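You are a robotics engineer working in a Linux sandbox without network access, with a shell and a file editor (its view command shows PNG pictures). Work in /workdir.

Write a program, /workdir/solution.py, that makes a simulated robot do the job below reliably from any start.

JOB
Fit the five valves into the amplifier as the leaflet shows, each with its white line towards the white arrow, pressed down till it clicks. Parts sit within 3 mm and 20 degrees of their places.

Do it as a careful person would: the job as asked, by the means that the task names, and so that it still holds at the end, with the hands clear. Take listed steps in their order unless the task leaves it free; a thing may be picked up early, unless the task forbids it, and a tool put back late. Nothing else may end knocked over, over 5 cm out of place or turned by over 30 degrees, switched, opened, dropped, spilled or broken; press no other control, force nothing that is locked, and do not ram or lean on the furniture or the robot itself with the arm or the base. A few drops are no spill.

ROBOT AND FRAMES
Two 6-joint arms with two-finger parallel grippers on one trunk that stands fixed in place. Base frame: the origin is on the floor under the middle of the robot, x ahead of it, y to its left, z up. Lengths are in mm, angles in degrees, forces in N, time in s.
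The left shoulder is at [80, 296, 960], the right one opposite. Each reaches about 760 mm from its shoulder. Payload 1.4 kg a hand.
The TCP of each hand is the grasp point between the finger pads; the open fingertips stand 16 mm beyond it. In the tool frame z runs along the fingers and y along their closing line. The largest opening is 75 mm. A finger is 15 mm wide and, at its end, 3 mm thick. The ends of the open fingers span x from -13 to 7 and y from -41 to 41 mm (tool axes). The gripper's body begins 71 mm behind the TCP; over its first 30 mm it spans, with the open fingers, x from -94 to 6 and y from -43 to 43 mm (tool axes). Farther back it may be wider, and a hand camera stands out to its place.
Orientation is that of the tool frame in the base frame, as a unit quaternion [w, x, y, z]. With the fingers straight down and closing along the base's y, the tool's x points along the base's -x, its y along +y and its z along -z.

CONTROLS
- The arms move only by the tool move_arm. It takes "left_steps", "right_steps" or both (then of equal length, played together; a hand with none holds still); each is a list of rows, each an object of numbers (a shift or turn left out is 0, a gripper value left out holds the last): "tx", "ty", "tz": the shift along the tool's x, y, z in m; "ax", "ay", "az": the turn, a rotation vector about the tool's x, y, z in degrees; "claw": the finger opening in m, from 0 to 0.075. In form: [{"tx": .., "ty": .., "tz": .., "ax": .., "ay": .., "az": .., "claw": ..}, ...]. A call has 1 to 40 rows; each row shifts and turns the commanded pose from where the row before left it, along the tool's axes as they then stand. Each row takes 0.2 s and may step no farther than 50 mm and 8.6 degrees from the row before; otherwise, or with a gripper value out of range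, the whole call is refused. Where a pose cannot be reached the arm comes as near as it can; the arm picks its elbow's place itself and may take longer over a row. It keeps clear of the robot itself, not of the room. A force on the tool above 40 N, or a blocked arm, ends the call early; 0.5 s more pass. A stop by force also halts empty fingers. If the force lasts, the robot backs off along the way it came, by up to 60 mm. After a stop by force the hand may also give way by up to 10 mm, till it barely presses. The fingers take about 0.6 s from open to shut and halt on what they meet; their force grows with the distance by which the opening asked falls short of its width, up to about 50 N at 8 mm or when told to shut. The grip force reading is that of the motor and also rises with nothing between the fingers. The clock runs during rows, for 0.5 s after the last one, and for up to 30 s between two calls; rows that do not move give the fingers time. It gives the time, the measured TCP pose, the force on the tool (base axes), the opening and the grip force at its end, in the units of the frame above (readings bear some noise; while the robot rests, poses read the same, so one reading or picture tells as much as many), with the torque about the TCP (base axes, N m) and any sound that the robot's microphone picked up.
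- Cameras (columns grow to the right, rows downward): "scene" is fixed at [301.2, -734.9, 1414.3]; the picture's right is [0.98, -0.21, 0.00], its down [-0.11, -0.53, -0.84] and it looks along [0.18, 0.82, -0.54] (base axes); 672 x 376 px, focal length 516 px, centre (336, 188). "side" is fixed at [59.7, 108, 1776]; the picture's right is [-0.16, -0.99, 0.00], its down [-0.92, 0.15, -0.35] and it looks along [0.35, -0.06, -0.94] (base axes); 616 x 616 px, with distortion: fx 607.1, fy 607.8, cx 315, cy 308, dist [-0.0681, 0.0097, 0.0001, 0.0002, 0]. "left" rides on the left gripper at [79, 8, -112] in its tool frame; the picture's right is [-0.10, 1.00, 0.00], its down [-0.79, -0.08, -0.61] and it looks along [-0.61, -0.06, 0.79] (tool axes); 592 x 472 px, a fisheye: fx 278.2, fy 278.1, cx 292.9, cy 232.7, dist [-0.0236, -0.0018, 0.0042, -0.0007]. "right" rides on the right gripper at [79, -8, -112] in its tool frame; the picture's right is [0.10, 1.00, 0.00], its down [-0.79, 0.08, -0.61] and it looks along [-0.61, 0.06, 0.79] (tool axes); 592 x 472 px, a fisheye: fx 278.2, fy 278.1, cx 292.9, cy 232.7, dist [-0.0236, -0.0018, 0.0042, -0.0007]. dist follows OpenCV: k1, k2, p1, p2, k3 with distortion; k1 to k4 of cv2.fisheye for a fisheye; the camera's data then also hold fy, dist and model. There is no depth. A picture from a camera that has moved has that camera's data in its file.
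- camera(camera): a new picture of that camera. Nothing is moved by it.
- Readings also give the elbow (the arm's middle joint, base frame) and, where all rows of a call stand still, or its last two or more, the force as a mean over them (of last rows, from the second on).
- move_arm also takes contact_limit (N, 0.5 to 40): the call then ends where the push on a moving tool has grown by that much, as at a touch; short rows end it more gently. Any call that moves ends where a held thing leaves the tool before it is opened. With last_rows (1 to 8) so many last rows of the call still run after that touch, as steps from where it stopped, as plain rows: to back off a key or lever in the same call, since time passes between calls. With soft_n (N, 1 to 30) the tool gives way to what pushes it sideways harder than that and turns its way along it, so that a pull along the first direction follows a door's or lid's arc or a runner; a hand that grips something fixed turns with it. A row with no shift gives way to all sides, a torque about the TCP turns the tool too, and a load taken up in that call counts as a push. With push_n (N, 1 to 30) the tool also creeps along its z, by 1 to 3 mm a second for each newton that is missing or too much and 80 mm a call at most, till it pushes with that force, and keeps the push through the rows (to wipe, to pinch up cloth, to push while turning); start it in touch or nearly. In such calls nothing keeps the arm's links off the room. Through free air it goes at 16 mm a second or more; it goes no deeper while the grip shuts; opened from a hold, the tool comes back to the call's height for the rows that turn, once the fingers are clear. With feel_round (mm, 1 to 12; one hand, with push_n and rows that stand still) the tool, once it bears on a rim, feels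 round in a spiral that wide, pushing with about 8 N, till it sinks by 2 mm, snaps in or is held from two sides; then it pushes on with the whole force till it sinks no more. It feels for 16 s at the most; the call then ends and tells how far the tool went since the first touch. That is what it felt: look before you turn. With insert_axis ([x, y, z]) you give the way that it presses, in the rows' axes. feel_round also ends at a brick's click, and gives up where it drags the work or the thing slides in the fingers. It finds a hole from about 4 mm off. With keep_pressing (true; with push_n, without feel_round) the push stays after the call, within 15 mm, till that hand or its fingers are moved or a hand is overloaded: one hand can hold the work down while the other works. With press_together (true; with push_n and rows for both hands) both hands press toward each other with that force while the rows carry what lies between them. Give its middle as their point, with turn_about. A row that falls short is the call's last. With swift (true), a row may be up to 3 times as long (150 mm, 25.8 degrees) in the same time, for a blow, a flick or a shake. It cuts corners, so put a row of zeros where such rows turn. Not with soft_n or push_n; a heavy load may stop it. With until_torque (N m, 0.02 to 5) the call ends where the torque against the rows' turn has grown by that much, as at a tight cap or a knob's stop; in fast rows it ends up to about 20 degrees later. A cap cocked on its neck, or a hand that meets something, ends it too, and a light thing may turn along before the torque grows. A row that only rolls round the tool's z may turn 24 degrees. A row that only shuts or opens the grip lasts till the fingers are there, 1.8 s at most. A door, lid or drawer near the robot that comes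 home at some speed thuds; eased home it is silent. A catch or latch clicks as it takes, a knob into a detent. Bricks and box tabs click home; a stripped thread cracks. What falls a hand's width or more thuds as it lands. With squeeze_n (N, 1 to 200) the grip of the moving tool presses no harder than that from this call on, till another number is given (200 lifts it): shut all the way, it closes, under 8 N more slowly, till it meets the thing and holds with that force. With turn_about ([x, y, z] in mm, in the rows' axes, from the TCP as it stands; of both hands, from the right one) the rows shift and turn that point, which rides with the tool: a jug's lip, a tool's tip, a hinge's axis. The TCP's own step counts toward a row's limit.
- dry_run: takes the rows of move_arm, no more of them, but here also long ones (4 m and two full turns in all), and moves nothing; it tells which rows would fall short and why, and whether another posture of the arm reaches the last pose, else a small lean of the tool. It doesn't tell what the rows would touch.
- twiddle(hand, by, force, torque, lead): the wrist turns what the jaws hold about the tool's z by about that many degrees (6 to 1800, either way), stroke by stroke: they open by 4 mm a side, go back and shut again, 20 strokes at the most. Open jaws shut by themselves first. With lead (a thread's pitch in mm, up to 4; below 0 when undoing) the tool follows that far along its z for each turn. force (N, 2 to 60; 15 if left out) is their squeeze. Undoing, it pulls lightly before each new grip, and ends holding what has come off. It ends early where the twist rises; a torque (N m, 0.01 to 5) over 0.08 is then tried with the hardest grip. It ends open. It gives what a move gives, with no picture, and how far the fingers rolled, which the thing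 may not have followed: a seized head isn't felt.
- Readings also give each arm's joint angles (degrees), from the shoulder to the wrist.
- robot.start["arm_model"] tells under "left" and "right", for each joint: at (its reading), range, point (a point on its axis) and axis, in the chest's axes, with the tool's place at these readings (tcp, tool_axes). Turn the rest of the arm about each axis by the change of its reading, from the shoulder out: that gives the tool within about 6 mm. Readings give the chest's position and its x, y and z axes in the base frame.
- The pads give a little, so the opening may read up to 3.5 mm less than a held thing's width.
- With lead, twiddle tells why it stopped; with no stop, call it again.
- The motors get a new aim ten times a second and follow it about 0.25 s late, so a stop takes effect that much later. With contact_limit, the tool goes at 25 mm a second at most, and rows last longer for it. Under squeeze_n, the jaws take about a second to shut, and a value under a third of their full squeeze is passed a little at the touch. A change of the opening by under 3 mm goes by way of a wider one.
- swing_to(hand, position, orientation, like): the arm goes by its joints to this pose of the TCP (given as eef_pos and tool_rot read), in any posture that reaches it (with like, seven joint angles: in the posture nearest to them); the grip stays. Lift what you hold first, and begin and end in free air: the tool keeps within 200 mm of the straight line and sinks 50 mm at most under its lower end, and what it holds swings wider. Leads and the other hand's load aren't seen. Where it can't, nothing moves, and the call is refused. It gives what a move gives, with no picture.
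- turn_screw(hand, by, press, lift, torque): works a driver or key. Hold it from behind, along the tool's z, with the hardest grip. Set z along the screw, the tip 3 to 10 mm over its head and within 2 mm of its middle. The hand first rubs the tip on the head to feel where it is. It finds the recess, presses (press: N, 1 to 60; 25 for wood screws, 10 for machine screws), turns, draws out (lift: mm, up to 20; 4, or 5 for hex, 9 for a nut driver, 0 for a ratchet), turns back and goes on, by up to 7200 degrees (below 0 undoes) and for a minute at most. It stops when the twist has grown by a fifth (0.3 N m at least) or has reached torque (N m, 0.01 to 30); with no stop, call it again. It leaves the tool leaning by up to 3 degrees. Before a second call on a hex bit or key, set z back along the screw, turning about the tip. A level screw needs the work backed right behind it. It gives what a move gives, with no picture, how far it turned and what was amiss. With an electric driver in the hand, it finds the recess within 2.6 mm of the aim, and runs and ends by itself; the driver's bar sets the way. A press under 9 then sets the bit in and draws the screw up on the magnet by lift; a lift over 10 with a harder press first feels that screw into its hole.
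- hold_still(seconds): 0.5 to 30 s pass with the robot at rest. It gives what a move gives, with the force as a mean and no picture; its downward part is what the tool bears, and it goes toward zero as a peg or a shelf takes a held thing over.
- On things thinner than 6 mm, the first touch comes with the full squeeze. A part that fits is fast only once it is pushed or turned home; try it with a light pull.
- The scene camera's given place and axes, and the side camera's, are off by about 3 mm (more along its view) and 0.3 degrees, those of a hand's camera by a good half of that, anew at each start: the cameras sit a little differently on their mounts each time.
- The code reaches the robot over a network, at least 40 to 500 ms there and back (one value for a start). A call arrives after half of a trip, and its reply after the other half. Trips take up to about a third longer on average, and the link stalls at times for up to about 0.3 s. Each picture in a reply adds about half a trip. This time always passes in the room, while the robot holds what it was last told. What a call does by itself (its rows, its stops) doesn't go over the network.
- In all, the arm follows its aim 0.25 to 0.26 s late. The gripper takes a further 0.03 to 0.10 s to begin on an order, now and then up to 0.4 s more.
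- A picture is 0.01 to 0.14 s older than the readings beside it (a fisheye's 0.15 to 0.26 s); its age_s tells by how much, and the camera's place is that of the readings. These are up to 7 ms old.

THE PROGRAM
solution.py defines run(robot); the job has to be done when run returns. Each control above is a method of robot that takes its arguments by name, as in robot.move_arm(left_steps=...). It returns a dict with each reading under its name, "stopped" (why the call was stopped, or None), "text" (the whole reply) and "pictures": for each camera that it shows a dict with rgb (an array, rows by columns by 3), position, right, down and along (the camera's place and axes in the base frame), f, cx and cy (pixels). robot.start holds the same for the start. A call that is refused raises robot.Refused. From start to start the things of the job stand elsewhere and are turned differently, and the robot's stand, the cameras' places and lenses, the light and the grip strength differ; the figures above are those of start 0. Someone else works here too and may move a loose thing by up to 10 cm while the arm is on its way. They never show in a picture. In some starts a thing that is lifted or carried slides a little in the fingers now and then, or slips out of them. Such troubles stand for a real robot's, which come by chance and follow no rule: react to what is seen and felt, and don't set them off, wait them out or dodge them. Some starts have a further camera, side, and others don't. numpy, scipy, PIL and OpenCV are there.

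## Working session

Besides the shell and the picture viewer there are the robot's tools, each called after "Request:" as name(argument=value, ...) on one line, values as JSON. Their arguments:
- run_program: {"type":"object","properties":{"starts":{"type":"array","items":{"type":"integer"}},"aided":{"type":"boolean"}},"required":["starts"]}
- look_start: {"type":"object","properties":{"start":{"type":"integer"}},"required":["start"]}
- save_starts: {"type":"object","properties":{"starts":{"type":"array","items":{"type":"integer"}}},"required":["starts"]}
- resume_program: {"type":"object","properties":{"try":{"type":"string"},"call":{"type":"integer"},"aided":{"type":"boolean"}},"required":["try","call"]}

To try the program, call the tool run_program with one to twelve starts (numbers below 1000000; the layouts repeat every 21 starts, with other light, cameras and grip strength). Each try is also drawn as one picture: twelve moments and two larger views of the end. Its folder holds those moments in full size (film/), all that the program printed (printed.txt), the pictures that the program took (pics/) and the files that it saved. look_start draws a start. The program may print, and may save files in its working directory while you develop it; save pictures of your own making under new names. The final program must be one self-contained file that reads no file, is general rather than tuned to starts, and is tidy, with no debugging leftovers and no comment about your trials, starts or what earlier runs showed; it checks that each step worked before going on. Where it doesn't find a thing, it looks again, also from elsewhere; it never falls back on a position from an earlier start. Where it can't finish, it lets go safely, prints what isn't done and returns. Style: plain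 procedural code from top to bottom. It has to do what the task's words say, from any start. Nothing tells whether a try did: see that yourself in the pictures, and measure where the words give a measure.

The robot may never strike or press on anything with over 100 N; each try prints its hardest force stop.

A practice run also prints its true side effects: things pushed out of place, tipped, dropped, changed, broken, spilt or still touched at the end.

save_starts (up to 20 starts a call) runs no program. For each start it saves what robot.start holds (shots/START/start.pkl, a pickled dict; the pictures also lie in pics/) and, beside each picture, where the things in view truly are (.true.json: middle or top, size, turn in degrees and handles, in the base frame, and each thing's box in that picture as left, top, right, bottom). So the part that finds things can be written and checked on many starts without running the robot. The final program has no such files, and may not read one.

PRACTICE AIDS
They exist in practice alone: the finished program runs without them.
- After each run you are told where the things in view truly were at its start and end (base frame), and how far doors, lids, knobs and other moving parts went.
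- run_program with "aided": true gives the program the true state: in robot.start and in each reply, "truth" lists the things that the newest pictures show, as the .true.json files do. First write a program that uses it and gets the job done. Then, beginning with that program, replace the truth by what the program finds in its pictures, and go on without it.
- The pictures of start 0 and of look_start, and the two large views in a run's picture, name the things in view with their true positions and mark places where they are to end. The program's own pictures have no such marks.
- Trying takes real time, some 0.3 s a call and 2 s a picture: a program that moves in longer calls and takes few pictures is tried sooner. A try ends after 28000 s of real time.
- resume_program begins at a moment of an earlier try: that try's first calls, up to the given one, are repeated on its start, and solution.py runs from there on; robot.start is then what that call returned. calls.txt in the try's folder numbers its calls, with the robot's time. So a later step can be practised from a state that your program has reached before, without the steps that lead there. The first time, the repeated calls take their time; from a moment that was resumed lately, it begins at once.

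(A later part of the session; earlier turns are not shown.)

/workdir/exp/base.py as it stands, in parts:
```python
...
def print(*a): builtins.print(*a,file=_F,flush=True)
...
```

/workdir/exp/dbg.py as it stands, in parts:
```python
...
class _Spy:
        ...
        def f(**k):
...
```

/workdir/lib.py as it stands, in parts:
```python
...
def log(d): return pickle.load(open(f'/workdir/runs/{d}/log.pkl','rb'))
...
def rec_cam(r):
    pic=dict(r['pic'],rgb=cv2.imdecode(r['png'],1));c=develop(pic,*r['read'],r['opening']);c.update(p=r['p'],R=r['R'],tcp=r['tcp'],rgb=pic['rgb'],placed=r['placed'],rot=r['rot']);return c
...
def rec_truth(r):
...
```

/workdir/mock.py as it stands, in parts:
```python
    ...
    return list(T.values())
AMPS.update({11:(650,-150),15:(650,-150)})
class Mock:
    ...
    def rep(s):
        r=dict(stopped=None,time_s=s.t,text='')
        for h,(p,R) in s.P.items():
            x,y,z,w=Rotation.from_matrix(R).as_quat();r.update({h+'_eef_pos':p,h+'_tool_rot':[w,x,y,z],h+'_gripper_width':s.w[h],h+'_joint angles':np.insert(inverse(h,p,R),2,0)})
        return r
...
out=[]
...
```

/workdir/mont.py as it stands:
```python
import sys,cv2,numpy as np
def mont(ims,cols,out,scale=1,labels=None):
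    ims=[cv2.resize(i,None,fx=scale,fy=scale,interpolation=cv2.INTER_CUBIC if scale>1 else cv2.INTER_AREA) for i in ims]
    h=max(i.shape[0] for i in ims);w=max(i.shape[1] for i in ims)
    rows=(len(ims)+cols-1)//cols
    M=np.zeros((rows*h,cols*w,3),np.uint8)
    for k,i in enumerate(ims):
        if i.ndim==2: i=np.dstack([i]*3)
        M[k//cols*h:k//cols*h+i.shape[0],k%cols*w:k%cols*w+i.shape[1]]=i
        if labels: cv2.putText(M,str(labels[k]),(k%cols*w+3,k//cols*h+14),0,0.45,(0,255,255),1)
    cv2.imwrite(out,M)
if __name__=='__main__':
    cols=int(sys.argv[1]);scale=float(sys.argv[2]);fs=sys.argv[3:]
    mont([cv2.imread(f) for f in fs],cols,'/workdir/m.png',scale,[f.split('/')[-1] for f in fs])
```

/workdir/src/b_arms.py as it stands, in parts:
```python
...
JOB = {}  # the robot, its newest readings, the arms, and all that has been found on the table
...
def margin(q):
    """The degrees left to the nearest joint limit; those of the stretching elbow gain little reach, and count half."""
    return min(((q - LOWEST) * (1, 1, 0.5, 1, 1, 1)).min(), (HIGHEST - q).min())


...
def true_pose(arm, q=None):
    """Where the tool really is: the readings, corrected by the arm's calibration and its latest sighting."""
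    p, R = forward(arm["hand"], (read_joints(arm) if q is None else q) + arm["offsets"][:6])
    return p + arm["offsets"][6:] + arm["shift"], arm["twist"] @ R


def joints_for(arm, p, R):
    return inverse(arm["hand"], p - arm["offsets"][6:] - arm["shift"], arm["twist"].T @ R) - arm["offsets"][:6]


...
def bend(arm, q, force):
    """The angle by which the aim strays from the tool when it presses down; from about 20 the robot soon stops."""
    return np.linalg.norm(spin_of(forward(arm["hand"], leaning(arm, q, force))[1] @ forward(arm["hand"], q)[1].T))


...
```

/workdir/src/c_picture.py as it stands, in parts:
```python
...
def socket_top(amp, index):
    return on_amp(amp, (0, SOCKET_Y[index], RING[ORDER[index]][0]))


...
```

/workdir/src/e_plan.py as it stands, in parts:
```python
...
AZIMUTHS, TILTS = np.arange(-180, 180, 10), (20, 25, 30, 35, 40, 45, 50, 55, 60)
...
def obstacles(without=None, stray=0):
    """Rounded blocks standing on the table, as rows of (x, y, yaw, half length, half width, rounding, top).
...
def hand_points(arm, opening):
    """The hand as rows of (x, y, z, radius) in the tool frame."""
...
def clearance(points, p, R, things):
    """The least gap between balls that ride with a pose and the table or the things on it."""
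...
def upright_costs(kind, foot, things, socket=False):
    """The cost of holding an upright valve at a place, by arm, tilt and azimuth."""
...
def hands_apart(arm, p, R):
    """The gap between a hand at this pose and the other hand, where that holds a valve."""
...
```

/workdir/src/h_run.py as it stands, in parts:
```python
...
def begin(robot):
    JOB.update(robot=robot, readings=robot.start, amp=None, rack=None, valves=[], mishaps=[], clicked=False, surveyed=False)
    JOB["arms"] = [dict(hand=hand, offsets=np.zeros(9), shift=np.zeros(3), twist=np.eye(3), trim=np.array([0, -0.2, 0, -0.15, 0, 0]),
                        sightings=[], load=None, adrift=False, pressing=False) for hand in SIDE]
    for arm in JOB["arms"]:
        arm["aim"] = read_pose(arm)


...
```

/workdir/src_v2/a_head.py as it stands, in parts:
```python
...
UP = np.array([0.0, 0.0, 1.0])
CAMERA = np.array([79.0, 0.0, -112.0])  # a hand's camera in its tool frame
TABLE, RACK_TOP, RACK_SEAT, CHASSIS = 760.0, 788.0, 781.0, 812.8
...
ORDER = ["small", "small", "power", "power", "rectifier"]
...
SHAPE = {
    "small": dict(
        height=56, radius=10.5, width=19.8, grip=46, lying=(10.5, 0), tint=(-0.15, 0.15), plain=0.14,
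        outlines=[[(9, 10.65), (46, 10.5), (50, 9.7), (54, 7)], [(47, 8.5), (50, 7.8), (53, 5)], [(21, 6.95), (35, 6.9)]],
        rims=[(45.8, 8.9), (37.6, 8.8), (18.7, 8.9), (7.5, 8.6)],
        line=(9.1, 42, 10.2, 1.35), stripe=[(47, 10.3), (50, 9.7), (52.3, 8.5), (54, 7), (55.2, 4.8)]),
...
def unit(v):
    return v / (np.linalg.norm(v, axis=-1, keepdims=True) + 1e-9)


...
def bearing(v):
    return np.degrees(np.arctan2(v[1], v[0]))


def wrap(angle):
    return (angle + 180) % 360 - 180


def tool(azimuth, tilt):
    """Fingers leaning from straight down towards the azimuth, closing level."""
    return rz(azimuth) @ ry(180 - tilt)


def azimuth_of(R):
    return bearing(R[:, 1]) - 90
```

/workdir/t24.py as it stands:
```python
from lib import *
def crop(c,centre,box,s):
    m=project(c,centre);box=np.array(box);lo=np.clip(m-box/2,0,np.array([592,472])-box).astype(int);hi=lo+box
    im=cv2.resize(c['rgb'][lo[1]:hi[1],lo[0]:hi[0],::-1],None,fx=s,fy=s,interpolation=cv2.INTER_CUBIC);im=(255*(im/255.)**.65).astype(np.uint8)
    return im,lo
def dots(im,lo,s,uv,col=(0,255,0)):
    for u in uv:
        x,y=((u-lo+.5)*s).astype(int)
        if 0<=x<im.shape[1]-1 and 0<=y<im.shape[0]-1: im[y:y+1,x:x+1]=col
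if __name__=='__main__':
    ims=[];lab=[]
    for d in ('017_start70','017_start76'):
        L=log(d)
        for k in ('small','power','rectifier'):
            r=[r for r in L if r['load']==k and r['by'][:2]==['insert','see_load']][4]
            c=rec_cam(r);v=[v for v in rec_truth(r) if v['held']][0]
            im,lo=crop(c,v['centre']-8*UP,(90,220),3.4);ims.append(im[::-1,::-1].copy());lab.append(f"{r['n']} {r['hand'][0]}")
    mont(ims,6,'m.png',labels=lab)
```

```bash
cd /workdir; cp -r src src_v3; cat lib.py | head -30; cat > t44.py <<'E'
from lib import *
import mock
np.set_printoptions(precision=0,suppress=True,linewidth=200)
m=mock.Mock();begin(m)
for ax,ay in ((650,-150),(650,-50),(600,-100)):
  JOB['amp']=dict(xy=np.array([ax-22.7,ay]),yaw=0.,filled=0)
  for i in (0,1,2,4):
    JOB['amp']['filled']=i
    c=upright_costs(ORDER[i],np.r_[socket_top(JOB['amp'],i)[:2],CHASSIS],obstacles(),socket=True)
    print('amp',ax,ay,'V',i+1)
    for a in (0,1):
      if np.isfinite(c[a]).any():
        cols=np.isfinite(c[a]).any(0)
        print(' arm',a,'az',AZIMUTHS[cols])
        for t in range(len(TILTS)):
            if np.isfinite(c[a,t]).any():
                print('   t',TILTS[t],' '.join('%5.1f(e%2.0f b%2.0f)'%(c[a,t,z],*(lambda q:(q[2],bend(JOB['arms'][a],q,15)))(joints_for(JOB['arms'][a],np.r_[socket_top(JOB['amp'],i)[:2],CHASSIS+SHAPE[ORDER[i]]['grip']],tool(AZIMUTHS[z],TILTS[t])))) for z in np.where(cols)[0]))
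E
OMP_NUM_THREADS=1 python3 t44.py
```

```text
import glob,pickle,sys,time
from scipy.ndimage import maximum_filter
from mont import mont
for f in sorted(glob.glob('/workdir/src/[a-z]_*.py')): exec(compile(open(f).read(),f,'exec'))
np.set_printoptions(precision=1,suppress=True,linewidth=170)
def rpose(r,h):
    w,x,y,z=r[h+'_tool_rot'];return np.array(r[h+'_eef_pos']),Rotation.from_quat([x,y,z,w]).as_matrix()
def camof(r):
    h=[k for k in r['pictures']][0];p,R=rpose(r['last'],h);c=develop(r['pictures'][h],p,R,r['last'][h+'_gripper_width']);c['rgb']=r['pictures'][h]['rgb'];c['hand']=h;c['rot']=R;return c
def log(d): return pickle.load(open(f'/workdir/runs/{d}/log.pkl','rb'))
AMPS={0:(550,-150),1:(550,-100),2:(600,-50),3:(650,-100),4:(550,-150),5:(550,-150),6:(600,-50),7:(550,-150),8:(550,-150),9:(550,-100),10:(650,-150),12:(550,-150),13:(550,-150),14:(550,-100),16:(550,-100),17:(550,-150),18:(650,-150),19:(550,-100),20:(550,-150)}
def trueamp(d): 
    A=AMPS[int(d.split('start')[1])%21];return dict(xy=np.array([A[0]-22.7,A[1]]),yaw=0.,filled=0)
def view(c,pts,s=4,pad=15,cols=None,box=None):
    uv=project(c,pts);lo=np.maximum(uv.min(0)-pad,0).astype(int);hi=np.minimum(uv.max(0)+pad,[592,472]).astype(int)
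    if box is not None: m=(uv.min(0)+uv.max(0))/2;lo=np.clip(m-np.array(box)/2,0,np.array([592,472])-box).astype(int);hi=lo+box
    im=cv2.resize(c['rgb'][lo[1]:hi[1],lo[0]:hi[0],::-1],None,fx=s,fy=s,interpolation=cv2.INTER_CUBIC);im=(255*(im/255.)**.65).astype(np.uint8)
    for i,u in enumerate(uv): cv2.circle(im,tuple(((u-lo+.5)*s).astype(int).tolist()),1,(0,0,255) if cols is None else cols[i],-1)
    return im[::-1,::-1].copy()
def rec_cam(r):
    pic=dict(r['pic'],rgb=cv2.imdecode(r['png'],1));c=develop(pic,*r['read'],r['opening']);c.update(p=r['p'],R=r['R'],tcp=r['tcp'],rgb=pic['rgb'],placed=r['placed'],rot=r['rot']);return c
KN={'small':'small','brown':'power','tall ':'rectifier'}
def rec_truth(r):
    out=[]
    for t in r['truth']:
        if not t['name'].endswith('valve'): continue
        k=KN[t['name'][:5]];y=r['amp']['yaw'];c=on_amp(r['amp'],np.array(t['centre'])-(*r['trueamp'],0))
        a=UP.copy() if t['tilt']<45 else heading(t['yaw']-90+y)*np.sin(np.radians(t['tilt']))+UP*np.cos(np.radians(t['tilt']))
        f=c-a*SHAPE[k]['height']/2
        if t['tilt']<=1: f[2]=t['foot_top_z'][0]
amp 650 -150 V 1
 arm 0 az [-50 -40 -30 -20 -10   0]
   t 55  26.3(e51 b25)  25.1(e56 b26)  24.6(e57 b26)  23.6(e55 b26)  21.6(e49 b25)   inf(e37 b24)
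   t 60  29.8(e61 b27)  29.5(e65 b27)  29.2(e66 b27)  27.8(e64 b27)  24.6(e59 b26)  21.2(e50 b25)
 arm 1 az [-20 -10   0  10  20  30  40  50]
   t 40   inf(e14 b18)   inf(e26 b19)   inf(e40 b20)   9.5(e46 b20)   9.5(e49 b21)   9.5(e49 b21)  10.6(e45 b20)   inf(e38 b20)
   t 45   inf(e28 b19)  11.5(e46 b20)  10.3(e55 b21)  11.2(e59 b22)  11.9(e61 b22)  11.8(e61 b22)  12.0(e58 b22)  13.8(e53 b21)
   t 50   inf(e44 b20)  12.5(e57 b22)  13.0(e65 b23)  15.0(e69 b24)  16.2(e71 b24)  16.0(e71 b24)  15.5(e68 b23)  16.1(e63 b23)
   t 55  15.6(e55 b21)  14.8(e66 b23)  16.7(e73 b24)  19.5(e77 b25)  21.1(e79 b25)  20.9(e79 b25)  19.9(e76 b25)  19.5(e71 b24)
   t 60  16.9(e62 b22)  17.7(e73 b24)  20.6(e80 b25)  24.1(e84 b26)  26.1(e86 b27)  25.8(e85 b27)  24.3(e83 b26)  23.2(e78 b25)
amp 650 -150 V 2
 arm 0 az [-50]
   t 60  37.4(e48 b27)
 arm 1 az [-20 -10   0  10  20  30  40  50]
   t 40   inf(e36 b18)  10.7(e48 b19)   8.0(e54 b20)   7.6(e58 b20)   8.1(e59 b21)   8.5(e58 b20)   9.3(e54 b20)  12.1(e48 b19)
   t 45  15.2(e50 b19)  11.7(e59 b21)  10.3(e65 b22)  10.8(e68 b22)  11.4(e69 b22)  11.3(e68 b22)  11.4(e65 b22)  13.1(e60 b21)
   t 50  16.2(e60 b20)  14.1(e68 b22)  13.9(e74 b23)  15.1(e77 b24)  15.8(e78 b24)  15.4(e77 b24)  15.1(e74 b23)  15.7(e69 b22)
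   t 55  18.5(e67 b22)  17.3(e76 b23)  17.9(e81 b24)  19.7(e84 b25)  20.5(e85 b25)  20.0(e84 b25)  19.1(e81 b24)  18.9(e76 b23)
   t 60   inf(e74 b22)  20.5(e82 b24)  22.0(e87 b25)  24.4(e90 b26)  25.4(e91 b27)  24.7(e90 b26)  23.2(e87 b25)  22.1(e82 b24)
amp 650 -150 V 3
 arm 1 az [-20 -10   0  10  20  30  40  50]
   t 35   inf(e32 b17)   inf(e43 b18)   6.0(e48 b18)   5.5(e50 b19)   5.5(e50 b19)   5.7(e48 b18)   inf(e43 b18)   inf(e34 b17)
   t 40  11.8(e49 b18)   7.9(e56 b19)   6.6(e61 b20)   6.9(e63 b20)   6.9(e63 b20)   6.4(e61 b20)   6.7(e57 b19)   9.5(e50 b19)
   t 45  12.1(e60 b20)  10.0(e67 b21)   9.7(e71 b22)  10.5(e73 b22)  10.5(e73 b22)   9.6(e71 b22)   8.9(e67 b21)  10.1(e61 b20)
   t 50  14.2(e68 b21)  13.2(e75 b22)  13.7(e79 b23)  14.9(e81 b24)  15.0(e81 b24)  13.7(e80 b23)  12.3(e76 b22)  12.2(e69 b21)
   t 55  16.8(e76 b22)  16.8(e82 b24)  18.0(e87 b25)  19.7(e89 b25)  19.8(e89 b25)  18.1(e87 b25)  16.0(e83 b24)  15.0(e77 b22)
   t 60  19.5(e82 b23)  20.4(e89 b25)  22.4(e93 b26)  24.5(e95 b26)  24.6(e95 b26)  22.5(e93 b26)  19.6(e89 b25)  17.8(e83 b23)
amp 650 -150 V 5
 arm 1 az [ 0 10 20 30 40 50]
   t 30   6.9(e48 b17)   4.9(e48 b17)   inf(e46 b16)   inf(e42 b16)   inf(e34 b15)   inf(e14 b14)
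   t 35   6.3(e61 b18)   4.6(e61 b18)   6.1(e60 b18)   6.6(e56 b18)   7.9(e50 b17)   inf(e40 b16)
   t 40   8.8(e72 b20)   7.2(e72 b20)   7.9(e70 b20)   7.1(e67 b19)   7.0(e61 b18)   8.9(e52 b17)
   t 45  12.5(e81 b22)  11.0(e81 b22)  10.8(e79 b21)   9.2(e75 b21)   8.3(e69 b20)   8.9(e61 b18)
   t 50  16.8(e88 b23)  15.3(e88 b23)  14.3(e87 b23)  12.5(e83 b22)  10.8(e77 b21)  10.1(e68 b19)
   t 55  21.4(e95 b25)  20.1(e95 b25)  18.2(e93 b24)  16.0(e90 b23)  13.4(e84 b22)  11.9(e75 b20)
   t 60  26.1(e101 b26)  24.9(e101 b26)  22.5(e99 b26)  19.5(e95 b24)  16.0(e90 b23)  13.6(e81 b21)
amp 650 -50 V 1
 arm 0 az [-50 -40 -30 -20 -10   0  10  20]
   t 40   inf(e38 b20)  10.6(e45 b20)   9.5(e49 b21)   9.5(e49 b21)   9.5(e46 b20)   inf(e40 b20)   inf(e26 b19)   inf(e14 b18)
   t 45  13.8(e53 b21)  12.0(e58 b22)  11.8(e61 b22)  11.9(e61 b22)  11.2(e59 b22)  10.3(e55 b21)  11.5(e46 b20)   inf(e28 b19)
   t 50  16.1(e63 b23)  15.5(e68 b23)  16.0(e71 b24)  16.2(e71 b24)  15.0(e69 b24)  13.0(e65 b23)  12.5(e57 b22)   inf(e44 b20)
   t 55  19.5(e71 b24)  19.9(e76 b25)  20.9(e79 b25)  21.1(e79 b25)  19.5(e77 b25)  16.7(e73 b24)  14.8(e66 b23)  15.6(e55 b21)
   t 60  23.2(e78 b25)  24.3(e83 b26)  25.8(e85 b27)  26.1(e86 b27)  24.1(e84 b26)  20.6(e80 b25)  17.7(e73 b24)  16.9(e62 b22)
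 arm 1 az [ 0 10 20 30 40 50]
   t 55   inf(e37 b24)  21.6(e49 b25)  23.6(e55 b26)  24.6(e57 b26)  25.1(e56 b26)  26.3(e51 b25)
   t 60  21.2(e50 b25)  24.6(e59 b26)  27.8(e64 b27)  29.2(e66 b27)  29.5(e65 b27)  29.8(e61 b27)
amp 650 -50 V 2
 arm 0 az [-50 -40 -30 -20 -10   0  10  20]
   t 45   inf(e42 b22)  16.2(e48 b22)  16.2(e51 b23)  16.4(e50 b23)  15.2(e46 b22)   inf(e37 b21)   inf(e14 b20)   inf(e14 b18)
   t 50  20.7(e55 b23)  19.7(e60 b24)  19.7(e62 b24)  19.7(e62 b24)  17.5(e59 b24)  14.8(e52 b23)   inf(e40 b21)   inf(e14 b20)
   t 55  24.6(e65 b25)  24.7(e69 b25)  25.1(e71 b26)  24.7(e71 b26)  21.4(e68 b25)  17.4(e62 b24)  15.8(e52 b23)   inf(e32 b21)
   t 60  29.1(e73 b26)   inf(e77 b27)   inf(e79 b27)   inf(e78 b27)  25.9(e75 b26)  20.7(e70 b25)  17.6(e61 b24)  18.5(e45 b22)
 arm 1 az [-10   0  10  20  30  40  50]
   t 45   inf(e14 b20)   inf(e24 b21)   inf(e39 b22)   inf(e44 b23)  16.1(e45 b23)   inf(e43 b23)   inf(e36 b22)
   t 50   inf(e28 b21)  15.9(e45 b23)  16.6(e53 b24)  17.9(e57 b24)  18.6(e58 b24)  19.5(e56 b24)  21.4(e51 b23)
   t 55  18.4(e45 b22)  17.7(e57 b24)  20.1(e63 b25)  22.1(e67 b26)  23.1(e68 b26)  23.6(e66 b26)  24.4(e62 b25)
   t 60  19.4(e55 b23)  20.7(e65 b25)  24.3(e71 b26)  27.1(e75 b27)  28.3(e75 b27)  28.4(e74 b27)  28.3(e70 b26)
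amp 650 -50 V 3
 arm 0 az [-50 -40 -30 -20 -10   0]
   t 55  26.2(e50 b25)  25.0(e55 b26)  24.6(e56 b26)  23.7(e54 b26)  21.7(e49 b25)   inf(e37 b24)
   t 60  29.6(e61 b27)  29.4(e65 b27)  29.3(e66 b27)  27.9(e64 b27)  24.8(e59 b26)  21.3(e51 b25)
 arm 1 az [-20 -10   0  10  20  30  40  50]
   t 45   inf(e14 b19)   inf(e36 b20)  11.7(e48 b21)  12.1(e53 b22)  12.7(e56 b23)  12.7(e56 b23)  13.0(e53 b22)  15.4(e47 b21)
   t 50   inf(e34 b20)  13.4(e51 b22)  13.4(e60 b23)  15.3(e65 b24)  16.5(e67 b24)  16.5(e67 b24)  16.1(e64 b24)  16.9(e59 b23)
   t 55  16.7(e48 b21)  15.1(e61 b23)  16.8(e69 b24)  19.7(e73 b25)  21.5(e75 b26)  21.4(e75 b26)  20.5(e73 b25)  20.2(e68 b24)
   t 60  17.4(e57 b22)  17.7(e69 b24)  20.7(e76 b25)  24.4(e81 b26)  26.6(e83 b27)  26.5(e83 b27)  25.1(e80 b26)  24.0(e75 b25)
amp 650 -50 V 5
 arm 1 az [ 0 10 20 30 40 50]
   t 35   8.4(e49 b18)   6.4(e51 b19)   8.2(e51 b19)   9.0(e49 b18)   inf(e44 b18)   inf(e34 b17)
   t 40   9.0(e61 b20)   7.9(e63 b20)   9.2(e63 b20)   8.9(e61 b20)   9.2(e57 b19)  11.0(e50 b18)
   t 45  12.1(e71 b22)  11.5(e73 b22)  12.3(e73 b22)  11.5(e71 b22)  11.0(e67 b21)  11.5(e61 b20)
   t 50  16.1(e80 b23)  16.0(e82 b24)  16.3(e82 b24)  15.5(e80 b23)  14.4(e76 b22)  13.7(e69 b21)
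   t 55  20.5(e87 b25)  20.9(e89 b25)  20.7(e89 b25)  19.9(e87 b25)  18.0(e83 b24)  16.4(e77 b22)
   t 60  24.8(e93 b26)  25.8(e95 b26)  25.6(e95 b26)  24.3(e93 b26)  21.6(e89 b25)  19.0(e83 b23)
amp 600 -100 V 1
 arm 0 az [-50 -40 -30 -20 -10   0  10  20]
   t 35   inf(e45 b18)   6.9(e48 b19)   5.8(e50 b19)   5.7(e48 b19)   inf(e45 b18)   inf(e37 b17)   inf(e14 b16)   inf(e14 b15)
   t 40  10.4(e58 b20)   8.0(e61 b20)   7.2(e62 b21)   6.9(e61 b20)   6.3(e58 b20)   5.9(e52 b19)   inf(e42 b18)   inf(e14 b16)
   t 45  13.0(e68 b21)  11.3(e71 b22)  10.8(e72 b22)  10.3(e71 b22)   8.9(e68 b21)   7.3(e63 b20)   7.9(e54 b19)   inf(e39 b18)
   t 50  16.7(e77 b23)  15.6(e80 b24)  15.3(e81 b24)  14.6(e80 b24)  12.6(e77 b23)  10.0(e71 b22)   9.1(e63 b20)  11.8(e50 b19)
   t 55  20.7(e84 b24)  20.2(e87 b25)  20.1(e88 b25)  19.1(e87 b25)  16.6(e84 b24)  13.2(e78 b23)  11.1(e70 b21)  12.1(e58 b20)
   t 60  24.7(e90 b25)  24.8(e93 b26)  24.9(e94 b26)  23.8(e93 b26)  20.6(e90 b25)  16.4(e84 b24)  13.4(e77 b22)  13.0(e65 b20)
 arm 1 az [-20 -10   0  10  20  30  40  50]
   t 35   inf(e14 b15)   inf(e14 b16)   inf(e37 b17)   inf(e45 b18)   5.7(e48 b19)   5.8(e50 b19)   6.9(e48 b19)   inf(e45 b18)
   t 40   inf(e14 b16)   inf(e42 b18)   5.9(e52 b19)   6.3(e58 b20)   6.9(e61 b20)   7.2(e62 b21)   8.0(e61 b20)  10.4(e58 b20)
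   t 45   inf(e39 b18)   7.9(e54 b19)   7.3(e63 b20)   8.9(e68 b21)  10.3(e71 b22)  10.8(e72 b22)  11.3(e71 b22)  13.0(e68 b21)
   t 50  11.8(e50 b19)   9.1(e63 b20)  10.0(e71 b22)  12.6(e77 b23)  14.6(e80 b24)  15.3(e81 b24)  15.6(e80 b24)  16.7(e77 b23)
   t 55  12.1(e58 b20)  11.1(e70 b21)  13.2(e78 b23)  16.6(e84 b24)  19.1(e87 b25)  20.1(e88 b25)  20.2(e87 b25)  20.7(e84 b24)
   t 60  13.0(e65 b20)  13.4(e77 b22)  16.4(e84 b24)  20.6(e90 b25)  23.8(e93 b26)  24.9(e94 b26)  24.8(e93 b26)  24.7(e90 b25)
amp 600 -100 V 2
 arm 0 az [-50 -40 -30 -20 -10   0  10  20]
   t 40   inf(e45 b20)  11.7(e48 b21)  11.7(e49 b21)  12.0(e46 b21)   inf(e40 b20)   inf(e27 b19)   inf(e14 b18)   inf(e14 b16)
   t 45  16.3(e58 b22)  14.5(e61 b22)  14.2(e61 b22)  13.8(e59 b22)  11.9(e55 b21)  10.3(e46 b20)   inf(e28 b19)   inf(e14 b17)
   t 50  20.5(e68 b23)  19.2(e71 b24)  18.5(e71 b24)  17.6(e69 b24)  14.7(e65 b23)  11.4(e57 b22)  11.6(e45 b20)   inf(e14 b18)
   t 55  25.6(e76 b25)  24.8(e79 b25)  24.1(e79 b25)  22.6(e77 b25)  18.4(e73 b24)  13.7(e66 b23)  12.0(e55 b21)   inf(e33 b19)
   t 60  30.6(e83 b26)   inf(e85 b27)   inf(e86 b27)   inf(e84 b26)  22.3(e80 b25)  16.6(e73 b24)  13.4(e63 b22)  15.1(e45 b20)
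 arm 1 az [-20 -10   0  10  20  30  40  50]
   t 30   inf(e14 b14)   inf(e32 b15)   inf(e41 b16)   inf(e45 b16)   4.3(e48 b17)   5.4(e48 b17)   7.6(e46 b16)   inf(e42 b16)
   t 35   inf(e37 b16)   7.7(e48 b17)   4.3(e55 b18)   3.5(e59 b18)   4.2(e61 b18)   5.1(e61 b18)   6.4(e60 b18)   9.1(e57 b18)
   t 40  12.2(e49 b17)   7.5(e59 b18)   5.5(e66 b19)   5.6(e70 b20)   6.6(e72 b20)   7.3(e72 b20)   8.1(e70 b20)  10.2(e67 b19)
   t 45  12.1(e58 b18)   8.9(e68 b19)   8.0(e74 b21)   9.0(e78 b21)  10.2(e80 b22)  10.8(e80 b22)  11.3(e79 b22)  13.1(e76 b21)
   t 50  13.1(e66 b19)  11.2(e75 b21)  11.1(e82 b22)  12.9(e86 b23)  14.3(e88 b23)  14.8(e88 b23)  15.3(e86 b23)  16.5(e83 b22)
   t 55  15.0(e72 b20)  13.6(e82 b22)  14.5(e88 b23)  17.0(e92 b24)  18.8(e94 b25)  19.4(e94 b25)  19.6(e93 b24)  20.1(e89 b24)
   t 60   inf(e78 b21)  16.1(e87 b23)  17.8(e94 b24)  21.1(e98 b25)  23.4(e100 b26)  24.1(e100 b26)  23.9(e99 b26)  23.6(e95 b25)
amp 600 -100 V 3
 arm 0 az [-50 -40 -30 -20 -10   0]
   t 50  22.3(e50 b24)  20.1(e53 b24)  18.9(e52 b24)  17.9(e48 b24)   inf(e39 b23)   inf(e14 b21)
   t 55  25.9(e61 b26)  24.2(e64 b26)  22.8(e63 b26)  20.9(e60 b25)  18.1(e53 b24)   inf(e40 b23)
   t 60  30.4(e70 b27)  29.2(e72 b27)  27.7(e72 b27)  25.0(e68 b26)  20.9(e62 b25)  17.1(e52 b24)
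 arm 1 az [-20 -10   0  10  20  30  40  50]
   t 30   inf(e40 b14)   5.5(e48 b15)   2.7(e52 b16)   2.1(e55 b16)   2.1(e56 b16)   2.1(e56 b16)   3.3(e54 b16)   6.8(e50 b16)
   t 35   8.6(e52 b16)   4.2(e59 b17)   2.6(e64 b18)   2.8(e67 b18)   3.0(e68 b18)   2.9(e67 b18)   3.5(e65 b18)   6.1(e61 b17)
   t 40   8.3(e62 b17)   5.4(e69 b18)   4.7(e73 b19)   5.4(e76 b20)   5.9(e77 b20)   5.7(e77 b20)   5.9(e75 b20)   7.6(e71 b19)
   t 45   9.5(e70 b18)   7.6(e77 b20)   7.7(e82 b21)   8.9(e84 b21)   9.6(e86 b22)   9.3(e85 b22)   9.1(e83 b21)  10.2(e79 b20)
   t 50  11.2(e76 b20)  10.2(e84 b21)  11.1(e89 b22)  12.9(e92 b23)  13.8(e93 b23)  13.4(e92 b23)  12.7(e90 b23)  13.1(e86 b22)
   t 55  13.1(e83 b21)  13.0(e90 b22)  14.7(e95 b23)  17.2(e98 b24)  18.4(e99 b25)  17.9(e99 b25)  16.6(e96 b24)  16.2(e92 b23)
   t 60  15.0(e88 b21)  15.8(e96 b23)  18.3(e101 b25)  21.5(e104 b26)  23.1(e105 b26)  22.4(e104 b26)  20.6(e102 b25)  19.3(e98 b24)
amp 600 -100 V 5
 arm 1 az [ 0 10 20 30 40 50]
   t 25   4.5(e59 b14)   2.3(e60 b14)   4.1(e60 b14)   inf(e58 b14)   inf(e55 b13)   9.6(e51 b13)
   t 30   3.5(e70 b16)   1.6(e71 b16)   3.4(e70 b16)   inf(e69 b16)   inf(e66 b15)   7.1(e61 b14)
   t 35   5.0(e79 b18)   3.5(e80 b18)   5.1(e80 b18)   5.3(e78 b17)   5.6(e75 b17)   6.7(e70 b16)
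   t 40   7.5(e87 b19)   6.2(e88 b20)   7.3(e88 b20)   6.8(e86 b19)   6.5(e82 b18)   7.3(e77 b17)
   t 45  10.7(e95 b21)   9.7(e96 b21)  10.1(e95 b21)   9.1(e93 b21)   8.5(e89 b20)   8.8(e84 b18)
   t 50  14.5(e101 b23)  13.8(e102 b23)  13.6(e102 b23)  12.5(e99 b22)  11.2(e96 b21)  10.7(e90 b20)
   t 55  18.6(e107 b24)  18.3(e108 b24)  17.4(e108 b24)  16.1(e105 b23)  14.0(e101 b22)  12.6(e95 b21)
   t 60  22.7(e113 b25)  22.9(e114 b26)  21.7(e113 b25)  19.8(e111 b25)  16.8(e106 b23)  14.6(e100 b22)
```

```bash
cd /workdir; cat t35.py; sed -n 112,128p runs/025_start183/log.txt | cut -c1-200
```

```text
from t24 import *
import sys
d=sys.argv[1];L=log(d);ims=[];lab=[]
for n in map(int,sys.argv[2:]):
    r=L[n];c=rec_cam(r);T=rec_truth(r);v=[v for v in T if v['held']] or [min(T,key=lambda v:np.linalg.norm(v['centre']-r['tcp']))];v=v[0]
    im,lo=crop(c,v['centre']-8*UP,(100,160) if v['kind']=='small' else (140,224),4.2 if v['kind']=='small' else 3);s=4.2 if v['kind']=='small' else 3
    ims.append(im[::-1,::-1].copy());lab.append(f"{n} raw")
    nx=L[n+1]
    if nx['grasp'] is not None and r['load']:
        f,a,l=nx['grasp'];f=r['tcp']+r['rot']@f;a=r['rot']@a
        P,_,sh=body_edges(c,v['kind'],f[None],a[None],1.5);dots(im,lo,s,project(c,P[0]))
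        ims.append(im[::-1,::-1].copy());lab.append(f"{n} fit")
mont(ims,4,'m.png',labels=lab)
 335.8    plan_carry right ..
 335.8    plan_carry -> [0, '[-1.  0.  0.]']
 335.8    insert right 1
 350.0     pic 42 l [556.5  91.2 953.2] reg35 q0.60 s0.77 [-0.7  1.  -1.3] [-0.1 -0.4  0.1]
 350.0     land right [517.4 -92.1 820. ] [-1. -0.  0.]
 350.0      pic 43 r [513.9 -90.3 891. ] reg35 q0.58 s1.00 [-1.4  1.4 -3.1] [0.5 0.4 0.3]
 350.0      pic 44 l [556.8  91.8 953.7] reg15 q0.62 s0.73 [0.3 0.6 0.5] [ 0.1  0.1 -0.1]
 350.0      load [-1.7  1.5 23.9] ax [-0.4  0.1] ln 1 [0.27, 0.27] g [21.1  0.8 42.2] w 19.7 err [ 2.3  0.5 -1.1] tilt 1 z 845 dyaw 2
 356.7      pic 45 r [514.  -91.9 875.7] reg15 q0.61 s0.99 [-0.3 -1.6 -1.1] [ 0.  -0.3 -0.1]
 356.7      pic 46 l [556.8  92.7 953.7] reg15 q0.59 s0.68 [-0.3  0.1  0.4] [ 0.2  0.3 -0. ]
 356.7      load [15.2 -2.6  0.9] ax [-14.3   2.7] ln -2 [0.21, 0.28] g [ 9.5  0.7 57.2] w 19.7 err [ 11.5  -1.3 -10.1] tilt 0 z 830 dyaw 0
 360.8      pic 47 r [513.5 -91.7 879.9] reg15 q0.64 s1.00 [-0.3  0.3 -0.7] [-0.2  0.2 -0.2]
 360.8      pic 48 l [555.8  93.7 953.6] reg15 q0.61 s0.78 [-0.6  0.9  0.6] [-0.  -0.4 -0.1]
 360.8      load [13.9 -1.   2.2] ax [-13.9   1.9] ln 5 [0.22, 0.22] g [11.3  2.6 59.3] w 19.7 err [ 11.3  -0.1 -12.7] tilt 1 z 834 dyaw 7
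 364.6      pic 49 r [513.5 -91.9 884.9] reg15 q0.61 s1.00 [ 0.1 -0.2  0.5] [0.1 0.3 0.1]
 364.6      pic 50 l [555.5  94.  953.1] reg15 q0.59 s0.81 [-0.3  0.3  0.4] [ 0.  -0.1  0.1]
 364.6      load [16.  -1.8  2.6] ax [-19.2   2.7] ln 5 [0.2, 0.23] g [11.2  2.2 64.4] w 19.7 err [ 10.9  -0.5 -18. ] tilt 1 z 839 dyaw 7
```

```bash
cd /workdir; cat t24.py | head -30; cat > t45.py <<'E'
from t24 import *
import sys
d=sys.argv[1];L=log(d);ims=[];lab=[]
for n in map(int,sys.argv[2:]):
    r=L[n];c=rec_cam(r);T=rec_truth(r);v=[v for v in T if v['held']] or [min(T,key=lambda v:np.linalg.norm(v['centre']-r['tcp']))];v=v[0]
    ims.append(c['rgb'][::-1,::-1,::-1].copy());lab.append(f"{n}")
mont(ims,2,'m.png',labels=lab)
E
OMP_NUM_THREADS=1 python3 t45.py 025_start183 43 44 45 46
```

```text
from lib import *
def crop(c,centre,box,s):
    m=project(c,centre);box=np.array(box);lo=np.clip(m-box/2,0,np.array([592,472])-box).astype(int);hi=lo+box
    im=cv2.resize(c['rgb'][lo[1]:hi[1],lo[0]:hi[0],::-1],None,fx=s,fy=s,interpolation=cv2.INTER_CUBIC);im=(255*(im/255.)**.65).astype(np.uint8)
    return im,lo
def dots(im,lo,s,uv,col=(0,255,0)):
    for u in uv:
        x,y=((u-lo+.5)*s).astype(int)
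        if 0<=x<im.shape[1]-1 and 0<=y<im.shape[0]-1: im[y:y+1,x:x+1]=col
if __name__=='__main__':
    ims=[];lab=[]
    for d in ('017_start70','017_start76'):
        L=log(d)
        for k in ('small','power','rectifier'):
            r=[r for r in L if r['load']==k and r['by'][:2]==['insert','see_load']][4]
            c=rec_cam(r);v=[v for v in rec_truth(r) if v['held']][0]
            im,lo=crop(c,v['centre']-8*UP,(90,220),3.4);ims.append(im[::-1,::-1].copy());lab.append(f"{r['n']} {r['hand'][0]}")
    mont(ims,6,'m.png',labels=lab)
```

View /workdir/m.png

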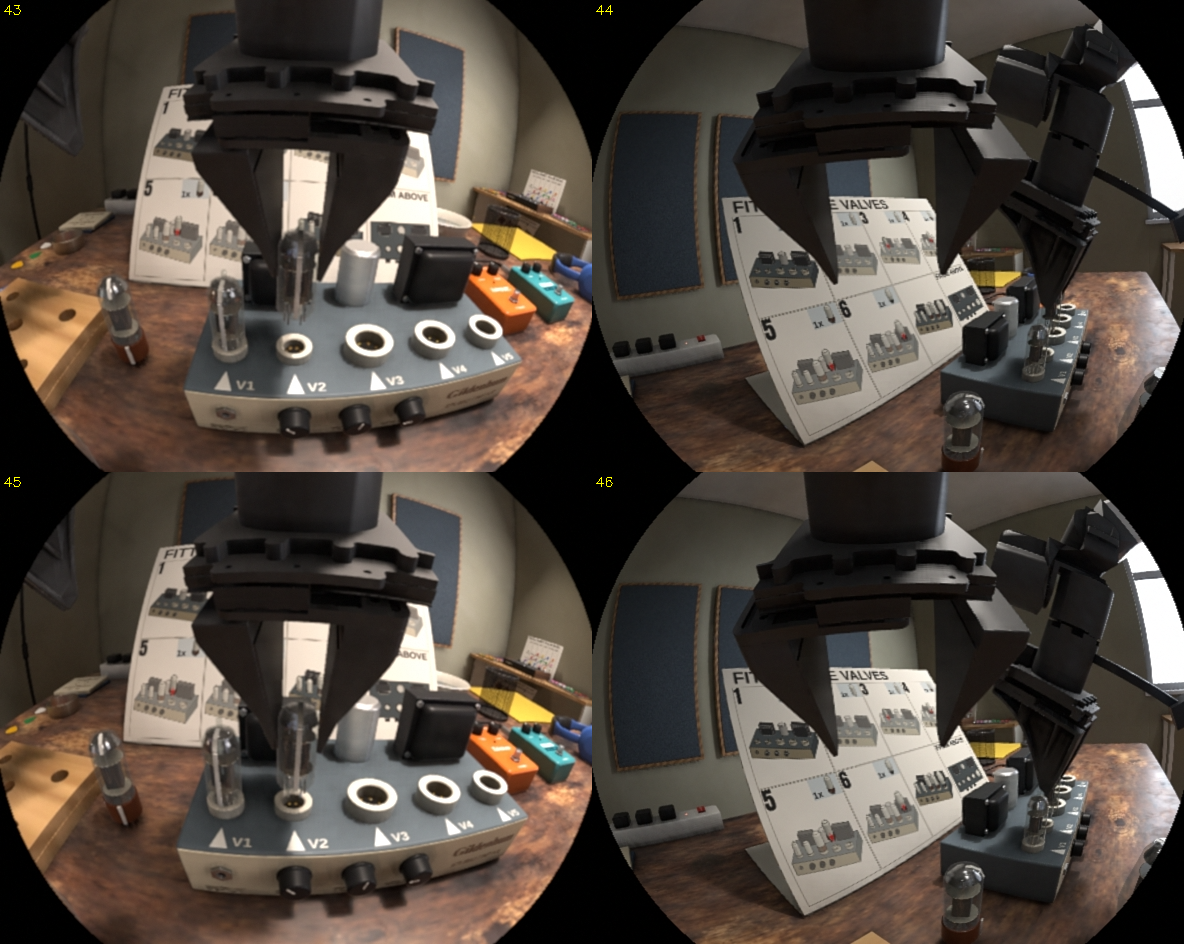

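```bash
cd /workdir; sed -i 's/15:(650,-150)/15:(550,-150)/' mock.py; cat > t46.py <<'E'
from lib import *
import mock
for d in sorted(glob.glob('runs/025_*')):
    L=log(d[5:]);out=[];last=None
    for r in L:
        if r['by'][-2:]==['insert','look_at'] or ('insert' in r['by'] and 'look_at' in r['by']):
            t=socket_top(r['amp'],r['filled']);ray=t+15*UP-r['p']
            out.append('V%d%s ray%.0f el%.0f d%.0f az%.0f'%(r['filled']+1,r['hand'][0],bearing(ray),np.degrees(np.arcsin(-unit(ray)[2])),np.linalg.norm(ray),wrap(azimuth_of(r['rot']))))
    print(d[-3:],' | '.join(out))
E
OMP_NUM_THREADS=1 python3 t46.py
```

```text
170 V1r ray58 el24 d316 az22 | V2r ray76 el24 d315 az40 | V3r ray70 el25 d317 az68 | V4l ray-50 el19 d313 az-47 | V5l ray-55 el18 d310 az-53
171 V1r ray68 el24 d312 az65 | V2l ray-54 el26 d319 az-18 | V3l ray-53 el26 d310 az-51 | V4l ray-54 el24 d308 az-19 | V5l ray-55 el25 d310 az-21
172 V1l ray-79 el25 d314 az-76 | V2l ray-47 el26 d314 az-45 | V3l ray-63 el26 d311 az-61 | V4l ray-56 el25 d311 az-56
173 V1l ray-78 el25 d317 az-76 | V2l ray-56 el25 d319 az-20 | V3l ray-45 el25 d314 az-10 | V4l ray-56 el18 d312 az-54 | V5l ray-36 el25 d311 az-36
174 V1r ray66 el24 d315 az29 | V2r ray66 el25 d316 az28 | V3r ray73 el24 d315 az70 | V4l ray-50 el19 d314 az-48 | V5l ray-50 el19 d312 az-48
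179 V1l ray-57 el26 d319 az-54 | V2l ray-48 el25 d318 az-13 | V3l ray-63 el25 d306 az-61 | V4l ray-52 el17 d309 az-51 | V5l ray-41 el18 d280 az-41
183 V1r ray74 el25 d312 az73 | V2l ray-78 el24 d315 az-42 | V2l ray-70 el25 d316 az-34 | V3l ray-64 el25 d316 az-28 | V4l ray-53 el17 d312 az-51 | V5l ray-54 el25 d311 az-53
186 V1l ray-52 el26 d316 az-50 | V1l ray-57 el25 d317 az-22 | V2l ray-56 el25 d317 az-21 | V3l ray-39 el18 d310 az-39 | V4l ray-57 el19 d309 az-56 | V5l ray-56 el20 d312 az-55
```

```bash
cd /workdir; cat > t47.py <<'E'
from lib import *
import mock,lib
L=log('025_start183');r=L[43]
m=mock.Mock();m.P['right']=r['read'];m.start=m.rep();begin(m)
JOB['amp']=r['amp'];JOB['rack']=r['rack'];JOB['valves']=[dict(v) for v in r['valves']]
print([(v['kind'],v['foot']) for v in JOB['valves']])
left,right=JOB['arms'];right['load']=[v for v in JOB['valves'] if v['kind']=='small'][0];right['grasp']=r['grasp']
target=socket_top(JOB['amp'],1)+15*UP;things=obstacles()
print(azimuth_of(true_pose(right)[1]))
for ray in (-80,-70,-60,-50,-40):
  for lean,back in ((0,0),(0,60),(14,30),(14,60),(21,60)):
    out=[]
    for squint in (-35,0,35):
        eye=target-(250+back)*tool(ray,36+lean)@(-0.26,0,0.966);R=tool(ray+squint,36+lean);p=eye-R@CAMERA
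        out.append('h%3.0f m%3.0f c%3.0f'%(hands_apart(left,p,R),margin(joints_for(left,p,R)),clearance(hand_points(left,75),p,R,things)))
    print(ray,lean,back,' | '.join(out),joints_for(left,p,R).round())
E
OMP_NUM_THREADS=1 python3 t47.py
```

```text
[('rectifier', array([405.6,  24.4, 756.8])), ('power', array([423.5, 174.5, 759.1])), ('small', array([ 347.8, -142.6,  762.7])), ('power', array([536.5,  53.1, 758.1]))]
-6.328370871410186
-80 0 0 h-36 m  7 c 70 | h-31 m  6 c 60 | h  1 m -1 c 24 [ 28.  62.  22.  61.  80. -14.]
-80 0 60 h 14 m  1 c107 | h  5 m  9 c 99 | h 15 m  5 c 35 [ 24.  51.  34.  61.  78. -18.]
-80 14 30 h 15 m 13 c 65 | h 13 m 27 c 72 | h 24 m 28 c 51 [ 21.  34.  80.  18.  72. -16.]
-80 14 60 h 40 m  8 c 79 | h 36 m 28 c 82 | h 51 m 29 c 63 [ 18.  31.  82.  20.  70. -18.]
-80 21 60 h 54 m  7 c 62 | h 55 m 34 c 66 | h 68 m 36 c 71 [ 15.  27.  97.   3.  66. -17.]
-70 0 0 h-40 m 17 c 79 | h-37 m 14 c 64 | h  4 m 12 c 47 [29. 48. 48. 48. 87. -5.]
-70 0 60 h  7 m 17 c109 | h 18 m 18 c110 | h 18 m 16 c 67 [25. 38. 56. 50. 84. -8.]
-70 14 30 h 24 m 31 c 66 | h 21 m 34 c 69 | h 24 m 34 c 84 [24. 27. 92. 12. 81. -7.]
-70 14 60 h 44 m 32 c 77 | h 38 m 36 c 77 | h 51 m 36 c 97 [21. 22. 96. 13. 79. -9.]
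-70 21 60 h 54 m 31 c 59 | h 56 m 42 c 59 | h 65 m 43 c 71 [ 19.  19. 110.  -4.  76.  -9.]
-60 0 0 h-38 m 21 c 88 | h-39 m 19 c 68 | h  1 m 18 c 69 [31. 42. 59. 43. 93.  5.]
-60 0 60 h  1 m 25 c110 | h 12 m 23 c110 | h 21 m 22 c101 [28. 31. 68. 45. 92.  2.]
-60 14 30 h 26 m 37 c 68 | h 27 m 38 c 69 | h 24 m 38 c 86 [ 27.  21. 101.   8.  92.   1.]
-60 14 60 h 53 m 39 c 77 | h 45 m 41 c 77 | h 48 m 41 c101 [ 25.  15. 105.  10.  90.   0.]
-60 21 60 h 61 m 37 c 59 | h 61 m 47 c 59 | h 59 m 48 c 79 [ 24.  12. 119.  -8.  89.  -1.]
-50 0 0 h-37 m 23 c 93 | h-40 m 21 c 68 | h -7 m 21 c 69 [ 33.  38.  66.  42. 101.  15.]
-50 0 60 h -4 m 27 c114 | h  8 m 26 c114 | h 20 m 26 c120 [ 31.  26.  75.  44. 100.  13.]
-50 14 30 h 17 m 41 c 76 | h 19 m 41 c 74 | h 20 m 41 c 85 [ 32.  17. 106.   9. 103.  11.]
-50 14 60 h 34 m 43 c 80 | h 37 m 43 c 78 | h 42 m 43 c 88 [ 31.  10. 111.  10. 102.  10.]
-50 21 60 h 46 m 48 c 63 | h 51 m 50 c 60 | h 54 m 50 c 72 [ 31.   7. 125.  -8. 103.   9.]
-40 0 0 h-36 m 23 c 98 | h-42 m 21 c 69 | h-14 m 23 c 70 [ 36.  35.  69.  43. 108.  26.]
-40 0 60 h -6 m 27 c122 | h  3 m 26 c112 | h 17 m 27 c113 [ 36.  24.  78.  46. 107.  26.]
-40 14 30 h -2 m 42 c 89 | h 10 m 42 c 72 | h 14 m 42 c 74 [ 38.  15. 107.  13. 114.  22.]
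-40 14 60 h 13 m 44 c 91 | h 21 m 44 c 77 | h 40 m 44 c 79 [ 38.   8. 112.  14. 114.  22.]
-40 21 60 h 26 m 49 c 76 | h 30 m 48 c 59 | h 55 m 49 c 61 [ 39.   5. 126.  -3. 118.  20.]
```

```bash
cd /workdir; grep -n -B7 -A7 'left the tool' runs/025_start172/log.txt | sed -E 's/ +/ /g' | grep -v ' pic ' | cut -c1-330; cat runs/025_start172/printed.txt | tail; ls runs/025_start172; grep -n 'claw\|STOP' runs/025_start172/calls.txt | head -5; head -5 runs/025_start172/calls.txt
```

```text
279- 728.7 see po [ 406.9 -142.6 761.1] [0.3 0.2] [0.49] True err [ 0.2 -0.3 0.6] tilt 0 z 760 dyaw 0
281- 733.6 see po [ 407.2 -144.2 761.9] [0.2 0.3] [0.44] True err [ 0.4 -1.8 1.4] tilt 0 z 760 dyaw 0
283- 737.6 see po [ 407.4 -143.7 762.1] [ 0.4 -0.2] [0.47] True err [ 0.8 -1.6 1.6] tilt 0 z 760 dyaw 0
285- 741.6 see po [ 408.1 -144. 762.3] [0.2 0.4] [0.47] True err [ 1.2 -1.4 1.8] tilt 0 z 760 dyaw 0
286: 748.0 STOP stopped in row 6 (right hand): the held thing left the tool; the commanded pose is now the measured one
287: 748.0 TEXT move_arm stopped in row 6 (right hand): the held thing left the tool; the commanded pose is now the measured one
288- 750.3 pick_up -> False
289- 750.3 advance -> False
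290- 750.3 free_hand left
291- 752.0 free_hand right
292- 752.0 let_go right 14.0
293- 758.8 amp_in_place
--
396-1049.3 see re [ 347. -142.4 761. ] [0.2 0.3] [0.52] True err [-1. 1.7 1. ] tilt 0 z 760 dyaw 0
398-1052.8 see re [ 347.3 -142.3 760.6] [-0.2 0.3] [0.53] True err [-1. 1.8 0.6] tilt 0 z 760 dyaw -2
400-1056.8 see re [ 348.3 -141.9 761.3] [-0.1 0.2] [0.48] True err [-0. 2. 1.3] tilt 0 z 760 dyaw 0
402-1060.8 see re [ 347.4 -142.1 760.8] [0.4 0.3] [0.47] True err [-0.4 2. 0.8] tilt 0 z 760 dyaw 0
403:1067.7 STOP stopped in row 6 (right hand): the held thing left the tool; the commanded pose is now the measured one
404-1067.7 HEARD thud
405:1067.7 TEXT move_arm stopped in row 6 (right hand): the held thing left the tool; the commanded pose is now the measured one
406-1070.0 pick_up -> False
407-1070.0 advance -> False
408-1070.0 free_hand left
409-1071.5 free_hand right
410-1071.5 let_go right 14.0
411-1079.1 amp_in_place
Not done: no valve is fitted in V5
calls.txt
film
film.png
log.pkl
log.txt
pics
printed.txt
solution.py
1 1.1 s move_arm
2 3.8 s move_arm
3 4.7 s move_arm
4 8.0 s move_arm
5 8.2 s camera
```

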